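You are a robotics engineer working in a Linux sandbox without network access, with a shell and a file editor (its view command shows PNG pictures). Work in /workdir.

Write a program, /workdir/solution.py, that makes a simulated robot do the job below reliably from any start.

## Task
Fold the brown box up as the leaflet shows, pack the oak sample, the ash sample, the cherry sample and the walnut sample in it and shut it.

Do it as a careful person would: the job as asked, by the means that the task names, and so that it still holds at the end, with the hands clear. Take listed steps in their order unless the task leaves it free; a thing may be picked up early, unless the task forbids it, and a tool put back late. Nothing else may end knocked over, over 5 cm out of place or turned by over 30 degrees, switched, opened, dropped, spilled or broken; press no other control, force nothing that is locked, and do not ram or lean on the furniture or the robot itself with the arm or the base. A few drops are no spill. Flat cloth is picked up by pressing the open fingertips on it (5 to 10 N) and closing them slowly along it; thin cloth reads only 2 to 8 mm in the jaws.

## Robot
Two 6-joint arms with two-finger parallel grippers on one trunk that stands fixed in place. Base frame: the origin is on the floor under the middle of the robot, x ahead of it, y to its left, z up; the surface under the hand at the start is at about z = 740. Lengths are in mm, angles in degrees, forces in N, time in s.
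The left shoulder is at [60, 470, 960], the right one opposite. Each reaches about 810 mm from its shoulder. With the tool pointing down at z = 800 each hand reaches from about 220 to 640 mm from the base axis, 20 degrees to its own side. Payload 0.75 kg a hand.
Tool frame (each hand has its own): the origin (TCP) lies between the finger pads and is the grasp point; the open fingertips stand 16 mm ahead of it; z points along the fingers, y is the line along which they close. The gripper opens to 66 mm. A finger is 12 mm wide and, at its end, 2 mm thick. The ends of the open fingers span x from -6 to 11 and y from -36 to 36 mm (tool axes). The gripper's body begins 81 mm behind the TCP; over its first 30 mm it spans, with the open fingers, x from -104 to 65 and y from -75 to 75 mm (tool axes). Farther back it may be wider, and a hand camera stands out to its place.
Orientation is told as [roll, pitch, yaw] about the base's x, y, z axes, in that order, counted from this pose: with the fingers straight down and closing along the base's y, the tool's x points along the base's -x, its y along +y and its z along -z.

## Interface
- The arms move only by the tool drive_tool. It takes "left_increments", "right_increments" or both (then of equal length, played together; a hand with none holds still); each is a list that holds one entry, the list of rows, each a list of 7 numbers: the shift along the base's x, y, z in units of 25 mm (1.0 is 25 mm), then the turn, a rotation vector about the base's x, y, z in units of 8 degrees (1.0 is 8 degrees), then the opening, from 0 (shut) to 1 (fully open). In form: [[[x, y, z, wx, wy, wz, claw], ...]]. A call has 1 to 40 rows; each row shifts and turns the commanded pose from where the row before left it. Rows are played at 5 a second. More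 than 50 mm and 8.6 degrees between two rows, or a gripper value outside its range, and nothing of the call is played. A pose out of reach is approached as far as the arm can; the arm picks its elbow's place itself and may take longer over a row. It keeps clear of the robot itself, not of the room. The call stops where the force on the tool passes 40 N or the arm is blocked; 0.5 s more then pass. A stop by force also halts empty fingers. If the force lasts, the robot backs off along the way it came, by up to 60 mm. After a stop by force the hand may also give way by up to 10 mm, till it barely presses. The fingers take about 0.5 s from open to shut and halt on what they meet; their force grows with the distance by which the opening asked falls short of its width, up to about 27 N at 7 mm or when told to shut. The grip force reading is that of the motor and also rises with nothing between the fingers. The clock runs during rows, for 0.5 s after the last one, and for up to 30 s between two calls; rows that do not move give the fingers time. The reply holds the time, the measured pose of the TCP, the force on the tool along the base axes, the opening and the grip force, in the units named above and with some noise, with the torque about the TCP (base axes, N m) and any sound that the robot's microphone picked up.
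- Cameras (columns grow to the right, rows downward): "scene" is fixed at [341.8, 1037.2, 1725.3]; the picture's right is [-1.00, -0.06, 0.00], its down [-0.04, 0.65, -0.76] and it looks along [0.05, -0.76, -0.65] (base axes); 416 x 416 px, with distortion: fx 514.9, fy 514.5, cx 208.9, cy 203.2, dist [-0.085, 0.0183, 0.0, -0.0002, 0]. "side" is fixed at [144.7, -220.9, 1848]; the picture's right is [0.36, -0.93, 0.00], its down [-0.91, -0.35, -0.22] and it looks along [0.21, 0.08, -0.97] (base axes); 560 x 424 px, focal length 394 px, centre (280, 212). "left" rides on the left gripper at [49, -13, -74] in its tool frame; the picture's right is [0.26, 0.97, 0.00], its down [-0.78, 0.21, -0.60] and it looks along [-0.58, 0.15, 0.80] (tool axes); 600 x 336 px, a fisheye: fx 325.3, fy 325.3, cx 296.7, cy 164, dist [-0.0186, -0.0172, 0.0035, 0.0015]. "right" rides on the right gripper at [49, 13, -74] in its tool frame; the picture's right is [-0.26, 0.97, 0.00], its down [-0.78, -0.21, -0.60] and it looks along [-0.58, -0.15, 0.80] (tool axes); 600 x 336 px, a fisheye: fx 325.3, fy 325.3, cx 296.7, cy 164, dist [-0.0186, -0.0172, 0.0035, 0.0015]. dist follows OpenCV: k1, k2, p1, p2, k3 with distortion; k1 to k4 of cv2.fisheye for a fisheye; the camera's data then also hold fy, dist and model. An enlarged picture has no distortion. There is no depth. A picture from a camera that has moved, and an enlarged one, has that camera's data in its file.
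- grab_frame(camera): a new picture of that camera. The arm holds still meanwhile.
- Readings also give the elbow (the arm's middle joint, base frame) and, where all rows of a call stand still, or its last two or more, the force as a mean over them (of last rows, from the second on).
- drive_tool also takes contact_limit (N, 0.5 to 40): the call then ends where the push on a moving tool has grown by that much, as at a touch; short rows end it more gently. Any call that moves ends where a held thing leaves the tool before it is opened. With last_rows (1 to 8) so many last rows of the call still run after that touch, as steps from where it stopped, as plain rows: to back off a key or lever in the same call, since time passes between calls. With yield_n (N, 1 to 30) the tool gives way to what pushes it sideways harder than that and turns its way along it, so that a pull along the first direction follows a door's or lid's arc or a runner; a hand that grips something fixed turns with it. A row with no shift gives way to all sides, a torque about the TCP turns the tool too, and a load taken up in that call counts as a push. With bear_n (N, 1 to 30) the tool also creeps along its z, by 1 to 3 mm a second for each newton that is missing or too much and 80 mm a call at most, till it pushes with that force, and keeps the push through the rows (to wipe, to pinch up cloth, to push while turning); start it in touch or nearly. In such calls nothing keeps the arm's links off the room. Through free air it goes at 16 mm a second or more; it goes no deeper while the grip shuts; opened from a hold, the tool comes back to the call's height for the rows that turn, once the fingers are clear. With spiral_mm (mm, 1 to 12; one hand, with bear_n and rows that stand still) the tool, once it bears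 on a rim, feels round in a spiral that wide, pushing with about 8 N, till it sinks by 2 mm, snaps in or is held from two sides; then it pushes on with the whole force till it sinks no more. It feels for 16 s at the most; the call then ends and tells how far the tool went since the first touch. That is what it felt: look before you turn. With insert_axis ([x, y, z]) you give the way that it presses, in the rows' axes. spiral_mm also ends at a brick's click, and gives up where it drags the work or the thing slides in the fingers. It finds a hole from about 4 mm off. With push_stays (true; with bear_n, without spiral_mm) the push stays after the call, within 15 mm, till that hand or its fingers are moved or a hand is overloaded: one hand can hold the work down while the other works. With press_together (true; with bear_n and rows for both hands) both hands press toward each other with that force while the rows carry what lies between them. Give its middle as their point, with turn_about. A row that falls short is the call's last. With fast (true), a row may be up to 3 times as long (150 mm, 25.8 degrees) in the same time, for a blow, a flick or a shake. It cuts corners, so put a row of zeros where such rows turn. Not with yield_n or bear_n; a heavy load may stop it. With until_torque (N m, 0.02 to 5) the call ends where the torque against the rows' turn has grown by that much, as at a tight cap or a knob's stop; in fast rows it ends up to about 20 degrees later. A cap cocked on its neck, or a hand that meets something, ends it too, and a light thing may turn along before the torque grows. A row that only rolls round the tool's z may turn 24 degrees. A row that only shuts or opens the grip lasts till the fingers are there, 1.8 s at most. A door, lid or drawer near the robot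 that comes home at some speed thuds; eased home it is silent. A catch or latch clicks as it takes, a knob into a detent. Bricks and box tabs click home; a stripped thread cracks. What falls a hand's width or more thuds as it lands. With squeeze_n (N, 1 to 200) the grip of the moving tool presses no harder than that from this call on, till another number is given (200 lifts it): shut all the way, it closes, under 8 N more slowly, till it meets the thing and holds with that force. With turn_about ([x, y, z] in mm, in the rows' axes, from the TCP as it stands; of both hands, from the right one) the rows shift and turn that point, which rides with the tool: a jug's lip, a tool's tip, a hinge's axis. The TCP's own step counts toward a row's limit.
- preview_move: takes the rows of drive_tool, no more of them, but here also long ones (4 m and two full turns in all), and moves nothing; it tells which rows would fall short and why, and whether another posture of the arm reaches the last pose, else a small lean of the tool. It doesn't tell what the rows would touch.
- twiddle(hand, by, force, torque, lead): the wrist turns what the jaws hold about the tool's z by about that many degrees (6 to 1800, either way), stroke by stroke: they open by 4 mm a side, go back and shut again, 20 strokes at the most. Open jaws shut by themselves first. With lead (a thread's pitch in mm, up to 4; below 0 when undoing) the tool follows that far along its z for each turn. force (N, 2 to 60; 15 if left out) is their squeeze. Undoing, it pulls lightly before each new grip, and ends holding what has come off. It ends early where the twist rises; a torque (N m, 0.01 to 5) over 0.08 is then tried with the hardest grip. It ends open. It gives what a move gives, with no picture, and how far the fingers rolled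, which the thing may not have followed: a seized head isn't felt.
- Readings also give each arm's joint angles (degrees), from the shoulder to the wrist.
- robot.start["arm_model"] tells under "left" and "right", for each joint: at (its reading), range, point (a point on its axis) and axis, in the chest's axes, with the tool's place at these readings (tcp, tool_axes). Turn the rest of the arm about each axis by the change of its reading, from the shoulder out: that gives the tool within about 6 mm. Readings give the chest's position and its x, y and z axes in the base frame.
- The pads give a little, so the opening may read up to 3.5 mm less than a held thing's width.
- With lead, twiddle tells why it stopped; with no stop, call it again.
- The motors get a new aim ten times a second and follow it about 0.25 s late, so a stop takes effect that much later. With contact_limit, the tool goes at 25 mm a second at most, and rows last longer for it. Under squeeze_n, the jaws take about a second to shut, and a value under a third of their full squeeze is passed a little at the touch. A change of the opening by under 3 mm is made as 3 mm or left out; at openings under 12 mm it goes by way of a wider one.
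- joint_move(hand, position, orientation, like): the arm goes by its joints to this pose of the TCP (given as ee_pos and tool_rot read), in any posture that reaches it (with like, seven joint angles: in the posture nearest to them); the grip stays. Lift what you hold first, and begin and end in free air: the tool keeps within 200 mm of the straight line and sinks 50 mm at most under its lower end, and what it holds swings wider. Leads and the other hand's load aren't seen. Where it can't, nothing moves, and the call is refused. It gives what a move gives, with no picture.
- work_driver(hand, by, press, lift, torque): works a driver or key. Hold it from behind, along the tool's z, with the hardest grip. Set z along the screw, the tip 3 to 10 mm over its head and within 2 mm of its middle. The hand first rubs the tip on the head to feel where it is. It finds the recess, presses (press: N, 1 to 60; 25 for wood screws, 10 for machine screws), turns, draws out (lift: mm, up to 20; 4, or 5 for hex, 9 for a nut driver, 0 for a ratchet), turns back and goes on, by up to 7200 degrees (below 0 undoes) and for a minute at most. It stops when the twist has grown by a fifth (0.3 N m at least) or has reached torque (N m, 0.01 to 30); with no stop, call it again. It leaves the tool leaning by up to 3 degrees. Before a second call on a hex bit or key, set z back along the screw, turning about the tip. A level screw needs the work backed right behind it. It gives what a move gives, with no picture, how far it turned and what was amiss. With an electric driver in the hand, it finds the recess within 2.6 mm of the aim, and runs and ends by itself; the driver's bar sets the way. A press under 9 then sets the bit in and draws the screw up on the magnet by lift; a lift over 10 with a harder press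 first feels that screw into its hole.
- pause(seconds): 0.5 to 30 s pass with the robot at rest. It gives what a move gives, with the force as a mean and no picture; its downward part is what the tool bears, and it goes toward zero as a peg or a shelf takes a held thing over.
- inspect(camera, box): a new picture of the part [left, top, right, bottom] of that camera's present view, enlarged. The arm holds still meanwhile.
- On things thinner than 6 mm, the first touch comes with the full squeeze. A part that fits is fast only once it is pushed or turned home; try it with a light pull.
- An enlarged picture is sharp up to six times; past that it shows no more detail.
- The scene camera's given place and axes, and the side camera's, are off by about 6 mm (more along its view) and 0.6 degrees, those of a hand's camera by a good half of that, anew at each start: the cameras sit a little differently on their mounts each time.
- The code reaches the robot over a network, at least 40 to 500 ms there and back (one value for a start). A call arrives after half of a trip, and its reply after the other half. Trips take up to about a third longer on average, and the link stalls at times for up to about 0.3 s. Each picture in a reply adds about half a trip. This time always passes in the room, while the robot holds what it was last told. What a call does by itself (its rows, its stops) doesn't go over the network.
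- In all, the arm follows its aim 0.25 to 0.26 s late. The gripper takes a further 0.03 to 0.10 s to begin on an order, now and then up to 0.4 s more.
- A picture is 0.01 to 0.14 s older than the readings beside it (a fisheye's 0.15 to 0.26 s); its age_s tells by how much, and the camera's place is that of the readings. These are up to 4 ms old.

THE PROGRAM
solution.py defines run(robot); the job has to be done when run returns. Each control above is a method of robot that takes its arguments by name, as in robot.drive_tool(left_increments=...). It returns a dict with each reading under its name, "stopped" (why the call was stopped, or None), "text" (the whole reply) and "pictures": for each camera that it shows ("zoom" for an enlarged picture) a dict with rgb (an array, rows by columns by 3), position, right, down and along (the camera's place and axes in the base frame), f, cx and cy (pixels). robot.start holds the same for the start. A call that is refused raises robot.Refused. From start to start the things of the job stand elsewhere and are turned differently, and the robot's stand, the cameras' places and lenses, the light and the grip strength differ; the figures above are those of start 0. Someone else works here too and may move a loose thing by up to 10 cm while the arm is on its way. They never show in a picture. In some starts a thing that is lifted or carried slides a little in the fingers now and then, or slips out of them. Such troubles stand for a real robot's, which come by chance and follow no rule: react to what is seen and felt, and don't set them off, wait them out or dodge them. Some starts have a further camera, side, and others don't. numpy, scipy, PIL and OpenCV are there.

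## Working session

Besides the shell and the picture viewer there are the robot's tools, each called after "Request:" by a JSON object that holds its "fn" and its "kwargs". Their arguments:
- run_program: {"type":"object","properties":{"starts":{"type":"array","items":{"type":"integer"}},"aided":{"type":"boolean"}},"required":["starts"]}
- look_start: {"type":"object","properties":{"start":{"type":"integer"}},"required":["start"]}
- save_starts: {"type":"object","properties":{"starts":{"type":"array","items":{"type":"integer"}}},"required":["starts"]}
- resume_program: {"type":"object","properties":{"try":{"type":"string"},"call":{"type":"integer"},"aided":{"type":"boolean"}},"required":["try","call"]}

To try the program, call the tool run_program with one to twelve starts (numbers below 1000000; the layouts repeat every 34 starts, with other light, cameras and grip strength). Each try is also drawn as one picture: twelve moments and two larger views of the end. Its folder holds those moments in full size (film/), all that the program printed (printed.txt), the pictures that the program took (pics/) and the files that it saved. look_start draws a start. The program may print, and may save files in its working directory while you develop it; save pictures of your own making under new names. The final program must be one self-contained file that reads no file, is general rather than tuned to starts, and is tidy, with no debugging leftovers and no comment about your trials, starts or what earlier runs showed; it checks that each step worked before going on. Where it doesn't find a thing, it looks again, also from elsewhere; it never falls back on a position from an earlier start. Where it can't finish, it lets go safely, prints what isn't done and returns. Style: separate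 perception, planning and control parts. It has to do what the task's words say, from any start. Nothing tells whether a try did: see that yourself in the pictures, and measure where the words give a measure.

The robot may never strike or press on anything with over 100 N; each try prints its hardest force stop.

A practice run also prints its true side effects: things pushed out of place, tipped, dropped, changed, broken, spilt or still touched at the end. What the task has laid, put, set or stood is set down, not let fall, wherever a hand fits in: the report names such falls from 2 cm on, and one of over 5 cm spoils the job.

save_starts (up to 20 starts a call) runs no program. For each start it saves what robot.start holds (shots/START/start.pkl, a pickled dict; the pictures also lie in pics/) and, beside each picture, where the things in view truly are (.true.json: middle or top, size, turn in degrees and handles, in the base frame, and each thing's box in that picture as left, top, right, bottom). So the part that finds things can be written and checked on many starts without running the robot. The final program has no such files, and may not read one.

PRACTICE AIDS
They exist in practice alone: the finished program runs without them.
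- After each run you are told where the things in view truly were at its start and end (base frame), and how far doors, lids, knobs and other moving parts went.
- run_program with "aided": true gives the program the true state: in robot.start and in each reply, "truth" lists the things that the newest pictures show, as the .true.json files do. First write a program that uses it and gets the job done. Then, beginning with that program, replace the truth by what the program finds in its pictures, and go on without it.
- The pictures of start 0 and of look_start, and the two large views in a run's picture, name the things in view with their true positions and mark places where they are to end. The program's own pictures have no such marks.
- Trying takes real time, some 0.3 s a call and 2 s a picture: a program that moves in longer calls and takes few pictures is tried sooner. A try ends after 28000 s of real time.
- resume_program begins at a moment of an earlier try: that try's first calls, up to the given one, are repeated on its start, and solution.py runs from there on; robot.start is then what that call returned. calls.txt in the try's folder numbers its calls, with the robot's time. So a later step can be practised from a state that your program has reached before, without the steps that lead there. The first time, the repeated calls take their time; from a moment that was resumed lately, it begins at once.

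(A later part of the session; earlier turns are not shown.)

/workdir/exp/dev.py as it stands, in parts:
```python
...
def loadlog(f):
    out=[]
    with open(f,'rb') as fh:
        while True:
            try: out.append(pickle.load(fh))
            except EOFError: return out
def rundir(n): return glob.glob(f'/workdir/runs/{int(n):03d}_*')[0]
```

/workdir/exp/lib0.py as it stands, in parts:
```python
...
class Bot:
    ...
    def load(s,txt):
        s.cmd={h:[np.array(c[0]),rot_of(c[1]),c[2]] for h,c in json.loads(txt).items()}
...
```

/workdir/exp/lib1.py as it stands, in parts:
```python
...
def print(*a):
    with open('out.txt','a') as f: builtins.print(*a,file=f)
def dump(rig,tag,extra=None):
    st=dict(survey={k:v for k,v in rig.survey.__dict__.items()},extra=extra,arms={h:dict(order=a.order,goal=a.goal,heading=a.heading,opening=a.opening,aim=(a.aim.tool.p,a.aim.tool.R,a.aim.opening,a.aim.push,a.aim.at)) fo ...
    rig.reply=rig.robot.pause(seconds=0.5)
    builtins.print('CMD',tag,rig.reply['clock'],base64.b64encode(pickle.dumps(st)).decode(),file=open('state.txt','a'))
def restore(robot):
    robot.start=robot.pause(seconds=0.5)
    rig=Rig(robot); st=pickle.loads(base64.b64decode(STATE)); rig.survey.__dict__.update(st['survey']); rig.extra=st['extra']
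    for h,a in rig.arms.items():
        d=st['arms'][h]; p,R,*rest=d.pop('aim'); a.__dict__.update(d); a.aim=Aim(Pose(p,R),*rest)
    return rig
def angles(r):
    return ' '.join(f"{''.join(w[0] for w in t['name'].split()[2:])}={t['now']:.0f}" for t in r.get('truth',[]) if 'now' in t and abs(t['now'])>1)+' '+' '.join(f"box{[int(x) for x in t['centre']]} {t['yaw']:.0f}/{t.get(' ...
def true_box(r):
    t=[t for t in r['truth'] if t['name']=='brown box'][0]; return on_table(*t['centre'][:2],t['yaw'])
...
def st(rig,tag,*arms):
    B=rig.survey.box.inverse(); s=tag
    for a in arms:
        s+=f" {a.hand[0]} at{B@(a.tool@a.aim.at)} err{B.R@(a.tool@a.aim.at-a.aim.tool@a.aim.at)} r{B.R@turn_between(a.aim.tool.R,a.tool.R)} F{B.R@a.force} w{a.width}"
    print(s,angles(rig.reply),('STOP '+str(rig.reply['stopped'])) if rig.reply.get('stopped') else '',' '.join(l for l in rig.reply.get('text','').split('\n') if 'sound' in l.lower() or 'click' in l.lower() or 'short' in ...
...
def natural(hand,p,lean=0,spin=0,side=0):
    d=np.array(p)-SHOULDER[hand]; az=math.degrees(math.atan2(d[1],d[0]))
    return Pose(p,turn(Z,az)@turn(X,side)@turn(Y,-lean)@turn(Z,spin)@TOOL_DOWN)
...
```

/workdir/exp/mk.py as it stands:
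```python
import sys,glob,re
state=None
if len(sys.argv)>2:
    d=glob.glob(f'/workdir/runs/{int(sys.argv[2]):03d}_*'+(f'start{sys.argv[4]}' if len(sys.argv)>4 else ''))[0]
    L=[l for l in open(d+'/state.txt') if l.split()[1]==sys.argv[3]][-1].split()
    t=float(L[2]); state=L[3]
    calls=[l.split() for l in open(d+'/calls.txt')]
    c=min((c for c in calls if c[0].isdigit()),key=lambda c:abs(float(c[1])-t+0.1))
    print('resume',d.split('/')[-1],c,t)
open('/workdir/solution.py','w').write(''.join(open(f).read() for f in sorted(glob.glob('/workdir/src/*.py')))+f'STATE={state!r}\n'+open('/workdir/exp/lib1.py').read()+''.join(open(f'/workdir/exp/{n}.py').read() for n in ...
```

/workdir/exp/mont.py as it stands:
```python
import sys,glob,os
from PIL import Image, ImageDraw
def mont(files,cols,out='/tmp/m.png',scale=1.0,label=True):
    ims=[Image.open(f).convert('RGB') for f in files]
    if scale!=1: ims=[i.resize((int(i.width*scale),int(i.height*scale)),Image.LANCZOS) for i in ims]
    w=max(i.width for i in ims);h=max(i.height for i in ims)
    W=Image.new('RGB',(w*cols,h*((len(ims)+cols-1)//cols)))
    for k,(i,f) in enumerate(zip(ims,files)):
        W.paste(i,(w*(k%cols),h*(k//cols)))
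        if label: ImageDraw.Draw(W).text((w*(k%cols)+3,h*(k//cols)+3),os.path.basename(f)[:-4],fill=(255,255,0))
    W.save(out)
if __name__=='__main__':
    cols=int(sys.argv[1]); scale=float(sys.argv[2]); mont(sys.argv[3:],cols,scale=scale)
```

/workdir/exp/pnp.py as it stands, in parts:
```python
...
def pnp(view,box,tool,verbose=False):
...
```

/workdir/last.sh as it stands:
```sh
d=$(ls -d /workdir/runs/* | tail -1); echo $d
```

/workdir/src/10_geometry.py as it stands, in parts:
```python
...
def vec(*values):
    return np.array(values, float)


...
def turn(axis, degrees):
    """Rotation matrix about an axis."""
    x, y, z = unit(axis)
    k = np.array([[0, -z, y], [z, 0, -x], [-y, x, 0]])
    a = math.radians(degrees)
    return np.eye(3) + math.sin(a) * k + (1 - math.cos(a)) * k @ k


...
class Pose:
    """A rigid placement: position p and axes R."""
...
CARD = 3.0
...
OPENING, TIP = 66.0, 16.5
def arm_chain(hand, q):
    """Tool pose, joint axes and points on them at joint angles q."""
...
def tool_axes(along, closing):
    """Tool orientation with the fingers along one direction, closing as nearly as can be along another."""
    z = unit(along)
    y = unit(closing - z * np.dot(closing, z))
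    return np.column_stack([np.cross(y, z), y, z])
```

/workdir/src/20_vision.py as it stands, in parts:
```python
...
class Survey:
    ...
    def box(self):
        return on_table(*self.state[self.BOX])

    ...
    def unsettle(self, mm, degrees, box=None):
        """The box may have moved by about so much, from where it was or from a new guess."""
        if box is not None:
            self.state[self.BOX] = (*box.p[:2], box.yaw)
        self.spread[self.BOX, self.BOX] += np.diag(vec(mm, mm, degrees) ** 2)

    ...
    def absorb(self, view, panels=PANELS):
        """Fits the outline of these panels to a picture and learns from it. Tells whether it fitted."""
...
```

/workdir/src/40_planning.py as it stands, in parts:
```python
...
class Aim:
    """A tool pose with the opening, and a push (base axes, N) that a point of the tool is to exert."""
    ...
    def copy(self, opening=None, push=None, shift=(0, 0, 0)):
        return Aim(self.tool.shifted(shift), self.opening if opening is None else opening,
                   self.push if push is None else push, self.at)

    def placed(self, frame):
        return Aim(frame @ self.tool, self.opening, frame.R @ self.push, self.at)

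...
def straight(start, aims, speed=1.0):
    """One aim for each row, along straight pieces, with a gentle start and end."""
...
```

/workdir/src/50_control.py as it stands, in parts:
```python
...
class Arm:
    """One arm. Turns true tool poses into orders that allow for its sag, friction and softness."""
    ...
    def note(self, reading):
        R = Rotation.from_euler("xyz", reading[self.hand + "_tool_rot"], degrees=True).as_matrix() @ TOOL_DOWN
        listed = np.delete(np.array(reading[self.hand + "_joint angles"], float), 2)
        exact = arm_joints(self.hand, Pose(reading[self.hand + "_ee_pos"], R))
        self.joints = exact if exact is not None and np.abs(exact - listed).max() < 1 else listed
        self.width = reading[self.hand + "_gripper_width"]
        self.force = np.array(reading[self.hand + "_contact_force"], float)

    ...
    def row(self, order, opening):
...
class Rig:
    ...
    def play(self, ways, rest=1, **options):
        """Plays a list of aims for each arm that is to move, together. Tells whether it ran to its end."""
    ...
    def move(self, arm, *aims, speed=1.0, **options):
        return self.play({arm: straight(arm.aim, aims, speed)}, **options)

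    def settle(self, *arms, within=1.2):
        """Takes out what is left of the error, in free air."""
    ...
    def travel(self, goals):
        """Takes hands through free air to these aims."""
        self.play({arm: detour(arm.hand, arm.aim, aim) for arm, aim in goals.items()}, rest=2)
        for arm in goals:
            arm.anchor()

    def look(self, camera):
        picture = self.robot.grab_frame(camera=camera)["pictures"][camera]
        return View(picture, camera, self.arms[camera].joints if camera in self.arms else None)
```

```bash
cd /workdir; cat $(./last.sh)/out.txt | cut -c1-260
```

```text
-330 757 [np.float64(235.0), np.float64(250.0)]
-330 800 [np.float64(190.0), np.float64(230.0)]
-330 850 [np.float64(185.0), np.float64(210.0)]
-330 900 ['every row is in reach', 'every row is in reach']
-330 950 ['every row is in reach', 'every row is in reach']
-200 757 [np.float64(235.0), np.float64(250.0)]
-200 800 [np.float64(190.0), np.float64(230.0)]
-200 850 [np.float64(185.0), np.float64(210.0)]
-200 900 ['every row is in reach', 'every row is in reach']
-200 950 ['every row is in reach', 'every row is in reach']
-50 757 [np.float64(235.0), np.float64(250.0)]
-50 800 [np.float64(190.0), np.float64(230.0)]
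-50 850 [np.float64(185.0), np.float64(210.0)]
-50 900 ['every row is in reach', 'every row is in reach']
-50 950 ['every row is in reach', 'every row is in reach']
80 757 ['right hand would fall short: row 1, 2, 3, 4, 5, 6, 7, 20, 21, 22, 23, 24, 25, 26, 27, 28, 29, 30, 31, 32, 33, 34, 35, 36, 37, 38, 39, 40 (row 1: joint 2 at its end (1 is at the shoulder); short by 22.0 mm and 3.0 degrees; no clear posture reaches the 
80 800 ['right hand would fall short: row 1, 2, 3, 4, 5, 29, 30, 31, 32, 33, 34, 35, 36, 37, 38, 39, 40 (row 1: joint 2 at its end (1 is at the shoulder); short by 17.0 mm and 3.0 degrees; no clear posture reaches the last pose from here)', 'right hand would f
80 850 ['right hand would fall short: row 1, 2, 3, 4, 5, 6, 7, 30, 31, 32, 33, 34, 35, 36, 37, 38, 39, 40 (row 1: joint 2 at its end (1 is at the shoulder); short by 21.0 mm and 4.0 degrees; no clear posture reaches the last pose from here)', 'right hand would
80 900 ['right hand would fall short: row 1, 2, 3, 4, 5, 6, 7, 8, 9, 10, 11, 12 (row 1: the arm is stretched; short by 34.0 mm and 6.0 degrees; another posture of the arm reaches the last pose)', 'right hand would fall short: row 1, 2, 3, 4, 5, 6, 7, 8, 9, 10,
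80 950 ['right hand would fall short: row 1, 2, 3, 4, 5, 6, 7, 8, 9, 10, 11, 12, 13, 14, 15, 16, 17, 18, 19, 20, 21 (row 1: the arm is stretched; short by 53.0 mm and 9.0 degrees; another posture of the arm reaches the last pose)', 'right hand would fall short
trial 1 5 -3.2 25 18
True [162.  230.    0.1   0.8] [334.3 -48.2   8.2]
low r at[81.3  0.7 11.4] err[3.8 0.7 5.4] r[ 0.5 -0.5 -0. ] F[ 4.7  4.2 -1.1] w66.0  box[342, -49, 741] 9/0  
press r at[79.5 -1.6  1. ] err[ 2.  -1.6 -2. ] r[ 0.  -0.4  0. ] F[-0.7  0.7 22.4] w65.1  box[342, -49, 741] 9/0  
squeeze r at[81.9 -1.8  1. ] err[ 4.4 -1.8 -2. ] r[ 0.2 -0.4 -0. ] F[-1.7 -1.4 21.5] w52.5  box[347, -49, 741] 9/0  
roll-3 5.9 r at[65.5 -0.1  1.2] err[-12.   -0.1  -1.8] r[-1.9  0.7  2. ] F[15.8  1.4 14.5] w45.8  box[321, -53, 741] 10/0  
roll-1 2.2 r at[52.9  3.8  0.9] err[-24.6   3.8  -2.1] r[-2.3  2.2  2.6] F[ 8.  -2.5 17.6] w44.4  box[309, -52, 741] 11/0  
STOPPED stopped in row 4 (right hand): the force on the tool passed its limit at 40 N (the readings are from after the stop); the commanded pose is now the measured one
open r at[74.1  8.7  1.1] err[0. 0. 0.] r[0. 0. 0.] F[2.7 3.3 4.6] w61.8  box[308, -52, 742] 11/0 STOP stopped in row 4 (right hand): the force on the tool passed its limit at 40 N (the readings are from after the stop); the commanded pose is now the measured 
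back r at[85.9  4.2 34. ] err[ 8.4  4.2 16. ] r[ 1.2 -1.9  0. ] F[ 2.9  3.5 -1.1] w65.8  box[308, -52, 742] 11/0  
```

```bash
cd /workdir; cat > /tmp/a.py <<'E'
exec(open('/workdir/exp/pnp.py').read())
np.set_printoptions(precision=2, suppress=True, linewidth=200)
D=[]
for n in (13,14,15,16):
    L=loadlog(rundir(n)+'/log.pkl')
    for (a0,r0),(a1,r1) in zip(L,L[1:]):
        a0,a1=a0['right'],a1['right']
        if r1['stopped'] or r0['stopped'] or 'out of reach' in r1['text']+r0['text'] or (n==15 and r1['clock']>48): continue
        if np.any(a0['push']) or np.any(a1['push']): D.append((a0,r0,a1,r1))
print(len(D))
def J(q):
    T,ax,pts=arm_chain('right',q); return np.cross(ax,(T.p-pts)/1000),ax
def grav(q):
    T,ax,pts=arm_chain('right',q)
    ms=[((pts[1]+pts[2])/2,0.9,1),((pts[2]+pts[3])/2,0.8,2),(T@vec(-10,0,-110),0.8,5)]
    t=np.zeros(6)
    for c,m,last in ms:
        for j in range(last+1): t[j]+=ax[j]@np.cross((c-pts[j])/1000,[0,0,-9.81*m])
    return t
for lam in (0.001,0.03,0.1,0.2,0.3,0.5,1,'F'):
    def W(a,K,g):
        Jv,Jw=J(a['joints']); tau=-K*np.radians(a['order']-a['joints'])-g*grav(a['joints'])
        if lam=='F': return np.r_[np.linalg.lstsq(Jv,tau,rcond=None)[0]]
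        A=np.vstack([np.hstack([Jv,Jw]),np.hstack([np.zeros((3,3)),np.eye(3)/lam*0.1])])
        return np.linalg.lstsq(A,np.r_[tau,0,0,0],rcond=None)[0][:3]
    def f(x):
        return np.concatenate([W(a1,x[:6],x[6])-W(a0,x[:6],x[6])-(np.array(r1['right_contact_force'])-r0['right_contact_force']) for a0,r0,a1,r1 in D])
    r=least_squares(f,[43,265,227,78,37,10,0.5],loss='soft_l1'); print(lam,r.x,r.fun.reshape(-1,3).std(0))
E
timeout 200 python3 /tmp/a.py
```

```text
45
0.001 [    46.21    177.19    143.61    228.62    176.06 -56074.05      3.52] [2.59 2.65 2.76]
0.03 [ 46.42 174.22 141.41 213.54 180.86  -6.16   3.53] [2.59 2.65 2.8 ]
0.1 [ 51.13 147.74 120.85 166.67 222.74  32.5    3.53] [2.64 2.78 3.37]
0.2 [ 78.99 125.09  79.97  27.36 177.07  25.92   6.61] [3.96 4.74 3.57]
0.3 [  67.44   99.47   73.74 -298.69  -51.15   39.41    4.  ] [4.18 4.7  5.11]
0.5 [  67.24   62.29   52.   -244.5  -144.18   62.87    0.19] [2.74 3.39 7.4 ]
1 [  65.62   51.93   47.54 -141.39 -123.99   46.63   -0.08] [2.58 3.15 7.58]
F [ 44.07 177.18 143.54 235.79 176.    10.69   3.52] [2.6  2.65 2.75]
```

```bash
cd /workdir; cat > exp/e10.py <<'E'
def tip_aim(hand,P,lean=0,push=0,lift=0,w=0,spin=0):
    R=natural(hand,P,lean,spin).R; at=vec(0,0,TIP)
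    return Aim(Pose(P+Z*lift-R@at,R),w,-Z*push,at)
def run(robot):
    rig=restore(robot); S=rig.survey; L,R=rig.arms['left'],rig.arms['right']
    rng=np.random.default_rng(0); data=[]
    def raw(arm,order,tag):
        r=robot.drive_tool(**{arm.hand+'_increments':[[arm.row(order,0.),[0,0,0,0,0,0,0.],[0,0,0,0,0,0,0.]]]}); arm.note(r); rig.reply=r
        data.append((tag,arm.order.copy(),arm.joints.copy(),arm.force,r[arm.hand+'_moment'],true_box(r).p)); pickle.dump(data,open('id.pkl','wb'))
        if r['stopped']: print(r['stopped']); raise SystemExit
    P=vec(400,-310,740)
    rig.travel({R:tip_aim('right',P,15,lift=10)}); rig.settle(R); rig.move(R,tip_aim('right',P,15,push=18)); st(rig,'press',R)
    o=R.order.copy()
    for i in range(26): raw(R,o+rng.uniform(-1,1,6)*vec(1,.8,.8,1.2,1.2,1.5),'id')
    raw(R,o,'id'); rig.move(R,tip_aim('right',P,15,lift=20))
    P=S.box@vec(0,-40,3); PL=S.box@vec(0,170,3)
    rig.travel({R:tip_aim('right',P,0,lift=10),L:tip_aim('left',PL,0,lift=10)}); rig.settle(R,L)
    rig.play({R:straight(R.aim,[tip_aim('right',P,0,push=10)]),L:straight(L.aim,[tip_aim('left',PL,0,push=30)])}); st(rig,'press',R,L)
    o=R.order.copy()
    for d in (1,2,3,4,5,6,7,8,9,10,8,6,4,2,0,-2,-4,-6,-8): raw(R,o+vec(d,0,0,0,0,0),'held'); print(d,R.order-R.joints,R.force,angles(rig.reply))
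    rig.move(L,tip_aim('left',PL,0,lift=20))
    for d in (-6,-4,-2,0,2,4,6): raw(R,o+vec(d,0,0,0,0,0),'free'); print(d,R.order-R.joints,R.force,angles(rig.reply))
E
python3 exp/mk.py e10 13 cal
```

```text
resume 013_start0 ['16', '23.7', 's', 'pause'] 23.7
```

Request:
{"fn": "resume_program", "kwargs": {"try": "013_start0", "call": 16, "aided": true}}

```text
start 0: the program ran to its end; ended at 53 s after 22 calls; force stops 1, the hardest at 43 N; side effects: none; picture: runs/017_start0/film.png
truly, at the start (base frame, mm): brown box middle [342.0, -49.0, 741.0], turned 9.0 degrees; oak sample middle [439.0, 334.0, 750.0], turned 92.0 degrees; brown box inside top [342.0, -47.0, 743.0], turned 9.0 degrees; ash sample middle [270.0, -350.0, 750.0], turned 50.0 degrees; cherry sample middle [660.0, 392.0, 750.0], turned 11.0 degrees; walnut sample middle [548.0, -415.0, 750.0], turned -151.0 degrees; brown box right lid wing middle [407.0, 195.0, 741.0], turned to 0.0 degrees (shut 90.0, open 0.0); brown box right back ear middle [435.0, 83.0, 741.0], turned to 0.0 degrees (shut 90.0, open 0.0); brown box lid middle [308.0, 177.0, 741.0], turned to 0.0 degrees (shut 90.0, open 0.0); brown box back wall middle [325.0, 66.0, 741.0], turned to -0.0 degrees (shut 90.0, open 0.0); brown box inner wall middle [369.0, -220.0, 741.0], turned to 0.0 degrees (shut 90.0, open 0.0); brown box wall top middle [365.0, -192.0, 741.0], turned to -0.0 degrees (shut 90.0, open 0.0); brown box front wall middle [360.0, -164.0, 741.0], turned to -0.0 degrees (shut 90.0, open 0.0); brown box right front ear middle [471.0, -148.0, 741.0], turned to -0.0 degrees (shut 90.0, open 0.0); brown box lid flap middle [291.0, 282.0, 741.0], turned to 0.0 degrees (shut 90.0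, open 0.0); brown box right side middle [453.0, -32.0, 741.0], turned to 0.0 degrees (shut 90.0, open 0.0)
truly, at the end (base frame, mm): brown box middle [342.0, -49.0, 741.0], turned 9.0 degrees; oak sample middle [439.0, 334.0, 750.0], turned 92.0 degrees; brown box inside top [342.0, -47.0, 743.0], turned 9.0 degrees; ash sample middle [270.0, -350.0, 750.0], turned 50.0 degrees; cherry sample middle [660.0, 392.0, 750.0], turned 11.0 degrees; walnut sample middle [548.0, -415.0, 750.0], turned -151.0 degrees; brown box inner wall middle [369.0, -220.0, 741.0], turned to 0.0 degrees (shut 90.0, open 0.0); brown box wall top middle [365.0, -192.0, 741.0], turned to -0.0 degrees (shut 90.0, open 0.0); brown box front wall middle [360.0, -164.0, 741.0], turned to -0.0 degrees (shut 90.0, open 0.0); brown box right front ear middle [471.0, -148.0, 741.0], turned to -0.0 degrees (shut 90.0, open 0.0); brown box left front ear middle [250.0, -182.0, 741.0], turned to -0.0 degrees (shut 90.0, open 0.0); brown box right side middle [453.0, -32.0, 741.0], turned to 0.0 degrees (shut 90.0, open 0.0); brown box left side middle [232.0, -66.0, 741.0], turned to 0.0 degrees (shut 90.0, open 0.0); brown box lid flap middle [291.0, 282.0, 741.0], turned to 0.0 degrees (shut 90.0, open 0.0); brown box back wall middle [325.0, 66.0, 741.0], turned to -0.0 degrees (shut 90.0, open 0.0); brown box right back ear middle [435.0, 83.0, 741.0], turned to 0.0 degrees (shut 90.0, open 0.0)
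truly, parts that move: brown box right lid wing turns from 90 (shut) to 0 (open) degrees: 0 at the start, 0 to 0 on the way, 0 at the end; brown box right back ear turns from 90 (shut) to 0 (open) degrees: 0 at the start, 0 to 0 on the way, 0 at the end; brown box lid turns from 90 (shut) to 0 (open) degrees: 0 at the start, 0 to 0 on the way, 0 at the end; brown box back wall turns from 90 (shut) to 0 (open) degrees: -0 at the start, -0 to -0 on the way, -0 at the end; brown box inner wall turns from 90 (shut) to 0 (open) degrees: 0 at the start, 0 to 0 on the way, 0 at the end; brown box wall top turns from 90 (shut) to 0 (open) degrees: -0 at the start, -0 to -0 on the way, -0 at the end; brown box front wall turns from 90 (shut) to 0 (open) degrees: -0 at the start, -0 to -0 on the way, -0 at the end; brown box right front ear turns from 90 (shut) to 0 (open) degrees: -0 at the start, -0 to -0 on the way, -0 at the end
```

```bash
cd /workdir; cat $(./last.sh)/out.txt | cut -c1-260; cat > /tmp/a.py <<'E'
exec(open('/workdir/exp/pnp.py').read())
np.set_printoptions(precision=2, suppress=True, linewidth=200)
D=[d for d in pickle.load(open(rundir(17)+'/id.pkl','rb')) if d[0]=='id']
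E=np.array([np.radians(d[1]-d[2]) for d in D]); W=np.array([np.r_[d[3],d[4]] for d in D])
A=np.c_[E,np.ones(len(E))]; C=np.linalg.lstsq(A,W,rcond=None)[0]; print('res',(A@C-W).std(0)); print(C[:6].T)
T,ax,pts=arm_chain('right',D[0][2]); JT=np.hstack([np.cross(ax,(T.p-pts)/1000),ax])
print('J^T C'); print(-JT@C[:6].T); print('inv JT'); print(-np.linalg.inv(JT))
print(np.degrees(E).std(0))
E
timeout 100 python3 /tmp/a.py
```

```text
press r at[  20.6 -270.9    0.4] err[-4.  -3.2  0.4] r[-0.6  0.9 -0.8] F[-1.3 -1.6 25.6] w0.0  box[342, -49, 741] 9/0  
stopped in row 2 (right hand): the force on the tool passed its limit at 43 N (the readings are from after the stop); the commanded pose is now the measured one
res [0.6  0.39 1.88 0.04 0.08 0.04]
[[ 112.1  -235.61  255.98   28.77  260.81   22.87]
 [-135.76  -88.89   68.42    1.62  210.25   40.55]
 [-225.84  646.11  515.72 -120.95 -814.76 -145.58]
 [  -4.8    -6.48   -5.37   -4.25    9.8    -3.35]
 [   1.1    11.22    6.43    3.05  -11.24    0.88]
 [  -2.39   -1.83   -0.04   11.64   -3.55   10.88]]
J^T C
[[  66.34   -6.11   18.19   -7.56  -25.46  -20.89]
 [ -79.3   178.86  236.93  -44.56 -225.43  -49.11]
 [ -30.07    4.69  214.66  -17.12   -3.22  -14.49]
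 [   7.37   -1.94    4.29   11.79   -8.68    9.49]
 [  -9.57  -24.72   70.06   -6.19   32.19   -2.65]
 [  -1.19   -1.35    0.62   11.93   -4.66   11.2 ]]
inv JT
[[ 1.37 -1.61  3.49 -2.09 -1.84  3.37]
 [-2.83 -0.78  1.69  3.3  -0.98 -5.92]
 [ 0.    3.19 -0.1  -0.65 -3.09  0.67]
 [ 0.54  0.08 -0.32 -4.34  0.73  4.48]
 [ 0.26 -0.15  0.67 -2.47 -1.39  2.55]
 [ 0.18  0.   -0.01 -1.45  0.03  2.54]]
[0.51 0.49 0.52 0.87 0.46 0.89]
```

```bash
cd /workdir; cat > /tmp/a.py <<'E'
exec(open('/workdir/exp/pnp.py').read())
np.set_printoptions(precision=2, suppress=True, linewidth=200)
D=[d for d in pickle.load(open(rundir(17)+'/id.pkl','rb')) if d[0]=='id']
for d in D:
    T,ax,pts=arm_chain('right',d[2]); tip=T@vec(0,0,TIP)
    print('e',d[1]-d[2],'q',d[2],'tip',tip.round(1),'F',d[3],d[4])
E
timeout 100 python3 /tmp/a.py
```

```text
e [ 0.26  0.89  0.53  0.53  0.25 -0.92] q [ 25.84  22.7  127.93  -2.81  13.09   3.55] tip [ 402.1 -306.9  744.4] F [-2.3 -2.8 19.8] [-0.04, 0.1, 0.02]
e [ 0.33  1.58  1.29  1.92  0.46 -2.54] q [ 25.72  22.75 127.97  -2.    12.89   2.44] tip [ 402.4 -307.   744.1] F [ 0.2 -2.9 31.8] [-0.22, 0.39, -0.09]
e [ 0.77  0.6   1.37  0.23  0.86 -0.45] q [ 25.78  22.62 128.19  -2.14  12.6    1.97] tip [ 402.  -306.8  744.5] F [ 5.7  0.6 16.7] [-0.07, 0.14, -0.04]
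e [-0.26  1.2   0.26 -0.07  0.41 -0.16] q [ 25.69  22.64 128.18  -1.95  12.59   1.99] tip [ 402.2 -307.2  744.4] F [-5.2 -1.2 23.4] [-0.08, 0.16, 0.03]
e [ 0.38  1.15  1.67  1.85  0.77 -1.54] q [ 25.68  22.63 128.32  -1.82  12.26   3.39] tip [ 402.2 -307.   744.3] F [ 4.8 -0.5 25.3] [-0.22, 0.23, 0.17]
e [ 0.76  1.18  0.34 -0.33  0.22  0.05] q [ 25.44  22.6  128.27  -0.26  12.44   0.78] tip [ 402.3 -307.4  744.5] F [-3.9 -4.2 20.6] [-0.15, 0.09, 0.04]
e [ 0.29  1.93  1.51 -0.63  0.7   0.12] q [ 25.52  22.66 128.38  -0.84  12.06   0.74] tip [ 402.5 -307.3  744.1] F [-0.1 -0.2 37.1] [-0.23, 0.46, -0.09]
e [ 0.47  1.11  0.63  1.06 -0.18 -0.66] q [ 25.55  22.6  128.39  -1.25  12.12   2.42] tip [ 402.5 -307.4  744.4] F [-5.1 -4.6 26.2] [-0.19, 0.22, 0.17]
e [-0.7   1.88  1.29  0.13  1.27 -1.1 ] q [ 25.7   22.61 128.36  -1.88  12.23   1.17] tip [ 402.  -307.   744.3] F [-0.6  3.1 26.2] [0.12, 0.1, -0.22]
e [-0.1   0.89  0.54  1.11  0.13 -1.16] q [ 25.6   22.51 128.57  -1.53  11.82   1.21] tip [ 402.3 -307.3  744.6] F [-2.  -1.7 22.4] [-0.15, 0.36, 0.06]
e [ 0.05  0.95  0.04  0.74  0.12 -0.86] q [ 25.59  22.53 128.49  -1.67  11.98   2.77] tip [ 402.4 -307.5  744.6] F [-5.6 -2.3 21. ] [-0.04, 0.17, 0.06]
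e [-0.68  2.05  0.52  1.85  0.94 -2.51] q [ 25.91  22.62 128.46  -3.92  11.96   5.19] tip [ 402.3 -307.1  744.2] F [-6.8 -0.7 31.9] [-0.05, 0.3, -0.01]
e [-0.06  2.05  0.82  1.48  0.77 -1.44] q [ 25.77  22.64 128.38  -2.79  12.11   4.32] tip [ 402.4 -307.2  744.2] F [-4.3 -2.3 32.5] [-0.18, 0.29, 0.09]
e [ 0.88  1.27  1.24  1.89  0.52 -2.47] q [ 25.84  22.63 128.37  -3.03  12.14   4.72] tip [ 402.3 -306.9  744.3] F [ 1.4 -3.7 28. ] [-0.21, 0.34, -0.07]
e [ 0.    1.74  0.94  2.29  0.03 -2.11] q [ 25.66  22.6  128.59  -2.38  11.63   4.2 ] tip [ 402.7 -307.4  744.2] F [-5.  -3.7 38.3] [-0.27, 0.56, 0.07]
e [ 1.15  2.26 -0.02  0.67  1.63 -0.08] q [ 25.53  22.45 128.43  -0.93  12.11   2.85] tip [ 402.6 -307.2  745.2] F [-1.6 -1.3  4.9] [-0.07, 0.17, -0.01]
```

```bash
cd /workdir; cat > exp/e11.py <<'E'
def pinch_aim(C,u,flip,lean,roll,w,inner=-10,lift=0,push=0,h=0):
    ax=np.cross(u,Z); R=turn(ax,roll)@turn(u,lean)@tool_axes(-Z,flip*u)
    at=vec(-5.5*np.sign(R[2,0])*min(1,abs(lean)/8),-flip*w/2,TIP)
    return Aim(Pose(C+inner*u+Z*(CARD+lift)-R@at,R),w,-Z*push-u*h,at)
def run(robot):
    rig=restore(robot); S=rig.survey; L,R=rig.arms['left'],rig.arms['right']
    Arm.GIVE=np.degrees(1/vec(46,200,190,100,90,10.4))
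    def s2(tag):
        st(rig,f'{tag} Q{rig.reply["right_gripper_force"]} M{rig.reply["right_moment"]}',R)
        robot.inspect(camera='right',box=[150,50,450,170])
    for s,lean,r0,push,h,Q in ((1,5,-3.2,24,0,11),):
        C,u=vec(s*86.5,0,0),s*X
        A=lambda *a,**k: pinch_aim(C,u,-s,lean,*a,**k).placed(S.box)
        rig.travel({R:A(r0,66,lift=35)}); S.unsettle(5,2)
        print(S.absorb(rig.look('right')),np.array(S.quality),S.state[36:])
        rig.move(R,A(r0,66,lift=3)); rig.settle(R); st(rig,'low',R)
        rig.move(R,A(r0,66,push=push)); s2('press')
        rig.play({R:[R.aim.copy(opening=40)]},squeeze_n=Q,rest=0); s2('squeeze')
        w=R.width+3
        for roll in (-3,-1,3,8,13,18,23,28,33,40):
            rig.play({R:straight(R.aim,[A(roll,w,push=push,h=h).copy(opening=40)])},rest=0); s2(f'roll{roll}')
            if R.width<43: break
        rig.move(R,A(roll,66,push=5),rest=0); st(rig,'open',R)
        rig.move(R,A(roll,66,lift=15)); st(rig,'back',R)
    dump(rig,'back')
E
python3 exp/mk.py e11 13 cal
```

```text
resume 013_start0 ['16', '23.7', 's', 'pause'] 23.7
```

Request:
{"fn": "resume_program", "kwargs": {"try": "013_start0", "call": 16, "aided": true}}

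```text
start 0: the program ran to its end; ended at 58 s after 30 calls; force stops 0; side effects: none; picture: runs/018_start0/film.png
truly, at the start (base frame, mm): brown box middle [342.0, -49.0, 741.0], turned 9.0 degrees; oak sample middle [439.0, 334.0, 750.0], turned 92.0 degrees; brown box inside top [342.0, -47.0, 743.0], turned 9.0 degrees; ash sample middle [270.0, -350.0, 750.0], turned 50.0 degrees; cherry sample middle [660.0, 392.0, 750.0], turned 11.0 degrees; walnut sample middle [548.0, -415.0, 750.0], turned -151.0 degrees; brown box right lid wing middle [407.0, 195.0, 741.0], turned to 0.0 degrees (shut 90.0, open 0.0); brown box right back ear middle [435.0, 83.0, 741.0], turned to 0.0 degrees (shut 90.0, open 0.0); brown box lid middle [308.0, 177.0, 741.0], turned to 0.0 degrees (shut 90.0, open 0.0); brown box back wall middle [325.0, 66.0, 741.0], turned to -0.0 degrees (shut 90.0, open 0.0); brown box inner wall middle [369.0, -220.0, 741.0], turned to 0.0 degrees (shut 90.0, open 0.0); brown box wall top middle [365.0, -192.0, 741.0], turned to -0.0 degrees (shut 90.0, open 0.0); brown box front wall middle [360.0, -164.0, 741.0], turned to -0.0 degrees (shut 90.0, open 0.0); brown box right front ear middle [471.0, -148.0, 741.0], turned to -0.0 degrees (shut 90.0, open 0.0); brown box lid flap middle [291.0, 282.0, 741.0], turned to 0.0 degrees (shut 90.0, open 0.0); brown box right side middle [453.0, -32.0, 741.0], turned to 0.0 degrees (shut 90.0, open 0.0)
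truly, at the end (base frame, mm): brown box middle [338.0, -52.0, 741.0], turned 8.0 degrees; oak sample middle [439.0, 334.0, 750.0], turned 92.0 degrees; brown box inside top [338.0, -51.0, 743.0], turned 8.0 degrees; ash sample middle [270.0, -350.0, 750.0], turned 50.0 degrees; cherry sample middle [660.0, 392.0, 750.0], turned 11.0 degrees; walnut sample middle [548.0, -415.0, 750.0], turned -151.0 degrees; brown box right side middle [448.0, -36.0, 746.0], turned to 9.7 degrees (shut 90.0, open 0.0); brown box right back ear middle [431.0, 79.0, 746.0], turned to 0.0 degrees (shut 90.0, open 0.0); brown box right front ear middle [465.0, -152.0, 746.0], turned to 0.0 degrees (shut 90.0, open 0.0); brown box back wall middle [321.0, 63.0, 742.0], turned to 0.0 degrees (shut 90.0, open 0.0); brown box front wall middle [355.0, -168.0, 742.0], turned to 0.2 degrees (shut 90.0, open 0.0); brown box wall top middle [359.0, -196.0, 742.0], turned to -0.0 degrees (shut 90.0, open 0.0); brown box inner wall middle [363.0, -224.0, 742.0], turned to -0.0 degrees (shut 90.0, open 0.0); brown box left side middle [227.0, -69.0, 742.0], turned to 0.1 degrees (shut 90.0, open 0.0); brown box right lid wing middle [404.0, 192.0, 742.0], turned to 0.0 degrees (shut 90.0, open 0.0); brown box left back ear middle [210.0, 46.0, 742.0], turned to 0.2 degrees (shut 90.0, open 0.0)
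truly, parts that move: brown box right lid wing turns from 90 (shut) to 0 (open) degrees: 0 at the start, 0 to 0 on the way, 0 at the end; brown box right back ear turns from 90 (shut) to 0 (open) degrees: 0 at the start, 0 to 0.1 on the way, 0 at the end; brown box lid turns from 90 (shut) to 0 (open) degrees: 0 at the start, 0 to 0 on the way, 0 at the end; brown box back wall turns from 90 (shut) to 0 (open) degrees: -0 at the start, -0 to 0.1 on the way, 0 at the end; brown box inner wall turns from 90 (shut) to 0 (open) degrees: 0 at the start, 0 to 0 on the way, -0 at the end; brown box wall top turns from 90 (shut) to 0 (open) degrees: -0 at the start, -0 to -0 on the way, -0 at the end; brown box front wall turns from 90 (shut) to 0 (open) degrees: -0 at the start, -0 to 0.2 on the way, 0.2 at the end; brown box right front ear turns from 90 (shut) to 0 (open) degrees: -0 at the start, -0 to -0 on the way, 0 at the end
```

```bash
cd /workdir; d=$(./last.sh); cat $d/out.txt | cut -c1-260; python3 exp/mont.py 2 1.0 $(ls $d/pics/*zoom*.png | tail -n +2 | head -10)
```

```text
True [161.  230.    0.1   0.7] [334.4 -48.1   8.2]
low r at[77.2  0.6  7.1] err[0.7 0.6 1.1] r[ 0.1 -0.2 -0.3] F[ 2.3  0.6 -3. ] w66.0  box[342, -49, 741] 9/0  
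press Q0.1 M[-0.21, -0.74, -0.18] r at[76.  -1.3  0.7] err[-0.5 -1.3 -2.3] r[-0.4 -0.3 -0.2] F[ 0.3  0.3 27.4] w65.2  box[342, -49, 741] 9/0  
squeeze Q10.5 M[-0.06, -0.1, 0.1] r at[78.  -1.6  0.6] err[ 1.5 -1.6 -2.4] r[-0.2 -0.5  0. ] F[-2.5 -3.2 25.4] w59.1  box[347, -49, 741] 9/0  
roll-3 Q9.6 M[-0.26, 0.47, 0.04] r at[79.6 -1.7  0.7] err[ 3.1 -1.7 -2.3] r[-0.  -0.6 -0.1] F[ 9.2  5.4 16.1] w58.9  box[346, -49, 741] 9/0  
roll-1 Q10.0 M[-0.19, 0.58, 0.08] r at[79.  -2.4  0.7] err[ 2.5 -2.4 -2.3] r[ 0.3 -0.5 -0.3] F[ 9.5  6.6 16. ] w58.9 rs=3 box[346, -49, 741] 9/0  
roll3 Q9.3 M[-0.2, 0.6, 0.01] r at[78.  -2.8  0.7] err[ 1.5 -2.8 -2.3] r[ 0.1 -0.1 -0.4] F[ 9.1  6.1 16.2] w58.8 rs=7 box[345, -50, 741] 9/0  
roll8 Q10.5 M[-0.19, 0.71, -0.19] r at[77.5 -3.1  0.7] err[ 1.  -3.1 -2.3] r[ 0.   0.1 -0.5] F[ 9.3  6.7 16.2] w58.5 rs=13 box[344, -50, 741] 9/0  
roll13 Q9.3 M[-0.23, 0.72, -0.2] r at[77.3 -3.3  0.7] err[ 0.8 -3.3 -2.3] r[ 0.1  0.3 -0.4] F[ 7.7  7.3 17.8] w58.0 rs=18 box[344, -50, 741] 9/0  
roll18 Q9.6 M[-0.27, 0.46, -0.17] r at[76.8 -3.3  0.4] err[ 0.3 -3.3 -2.6] r[-0.2 -0.1 -0.5] F[ 8.3  6.  15.9] w57.4 rs=25 box[344, -50, 741] 9/0  
roll23 Q8.2 M[-0.13, 0.28, -0.02] r at[77.2 -4.8 -0.2] err[ 0.7 -4.8 -3.2] r[-0.2 -0.1 -0.3] F[ 6.7  4.1 15.8] w53.1 rs=28 box[342, -51, 741] 9/0  
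roll28 Q0.1 M[-0.23, 0.2, -0.05] r at[71.7 -5.6 -4.2] err[-4.8 -5.6 -7.2] r[-1.2  0.4  0.3] F[ 3.3  3.4 17.3] w37.6 rs=10 box[343, -52, 741] 9/0  
open r at[78.  -3.1  4.1] err[ 1.5 -3.1  1.1] r[-0.1  0.  -0.4] F[-0.9 -1.7  0.4] w65.7 rs=10 box[338, -52, 741] 8/0  
back r at[80.  -1.  21.5] err[ 3.5 -1.   3.5] r[ 0.3 -0.5 -0.2] F[ 0.3 -0.3 -2.6] w65.7 rs=10 box[338, -52, 741] 8/0  
```

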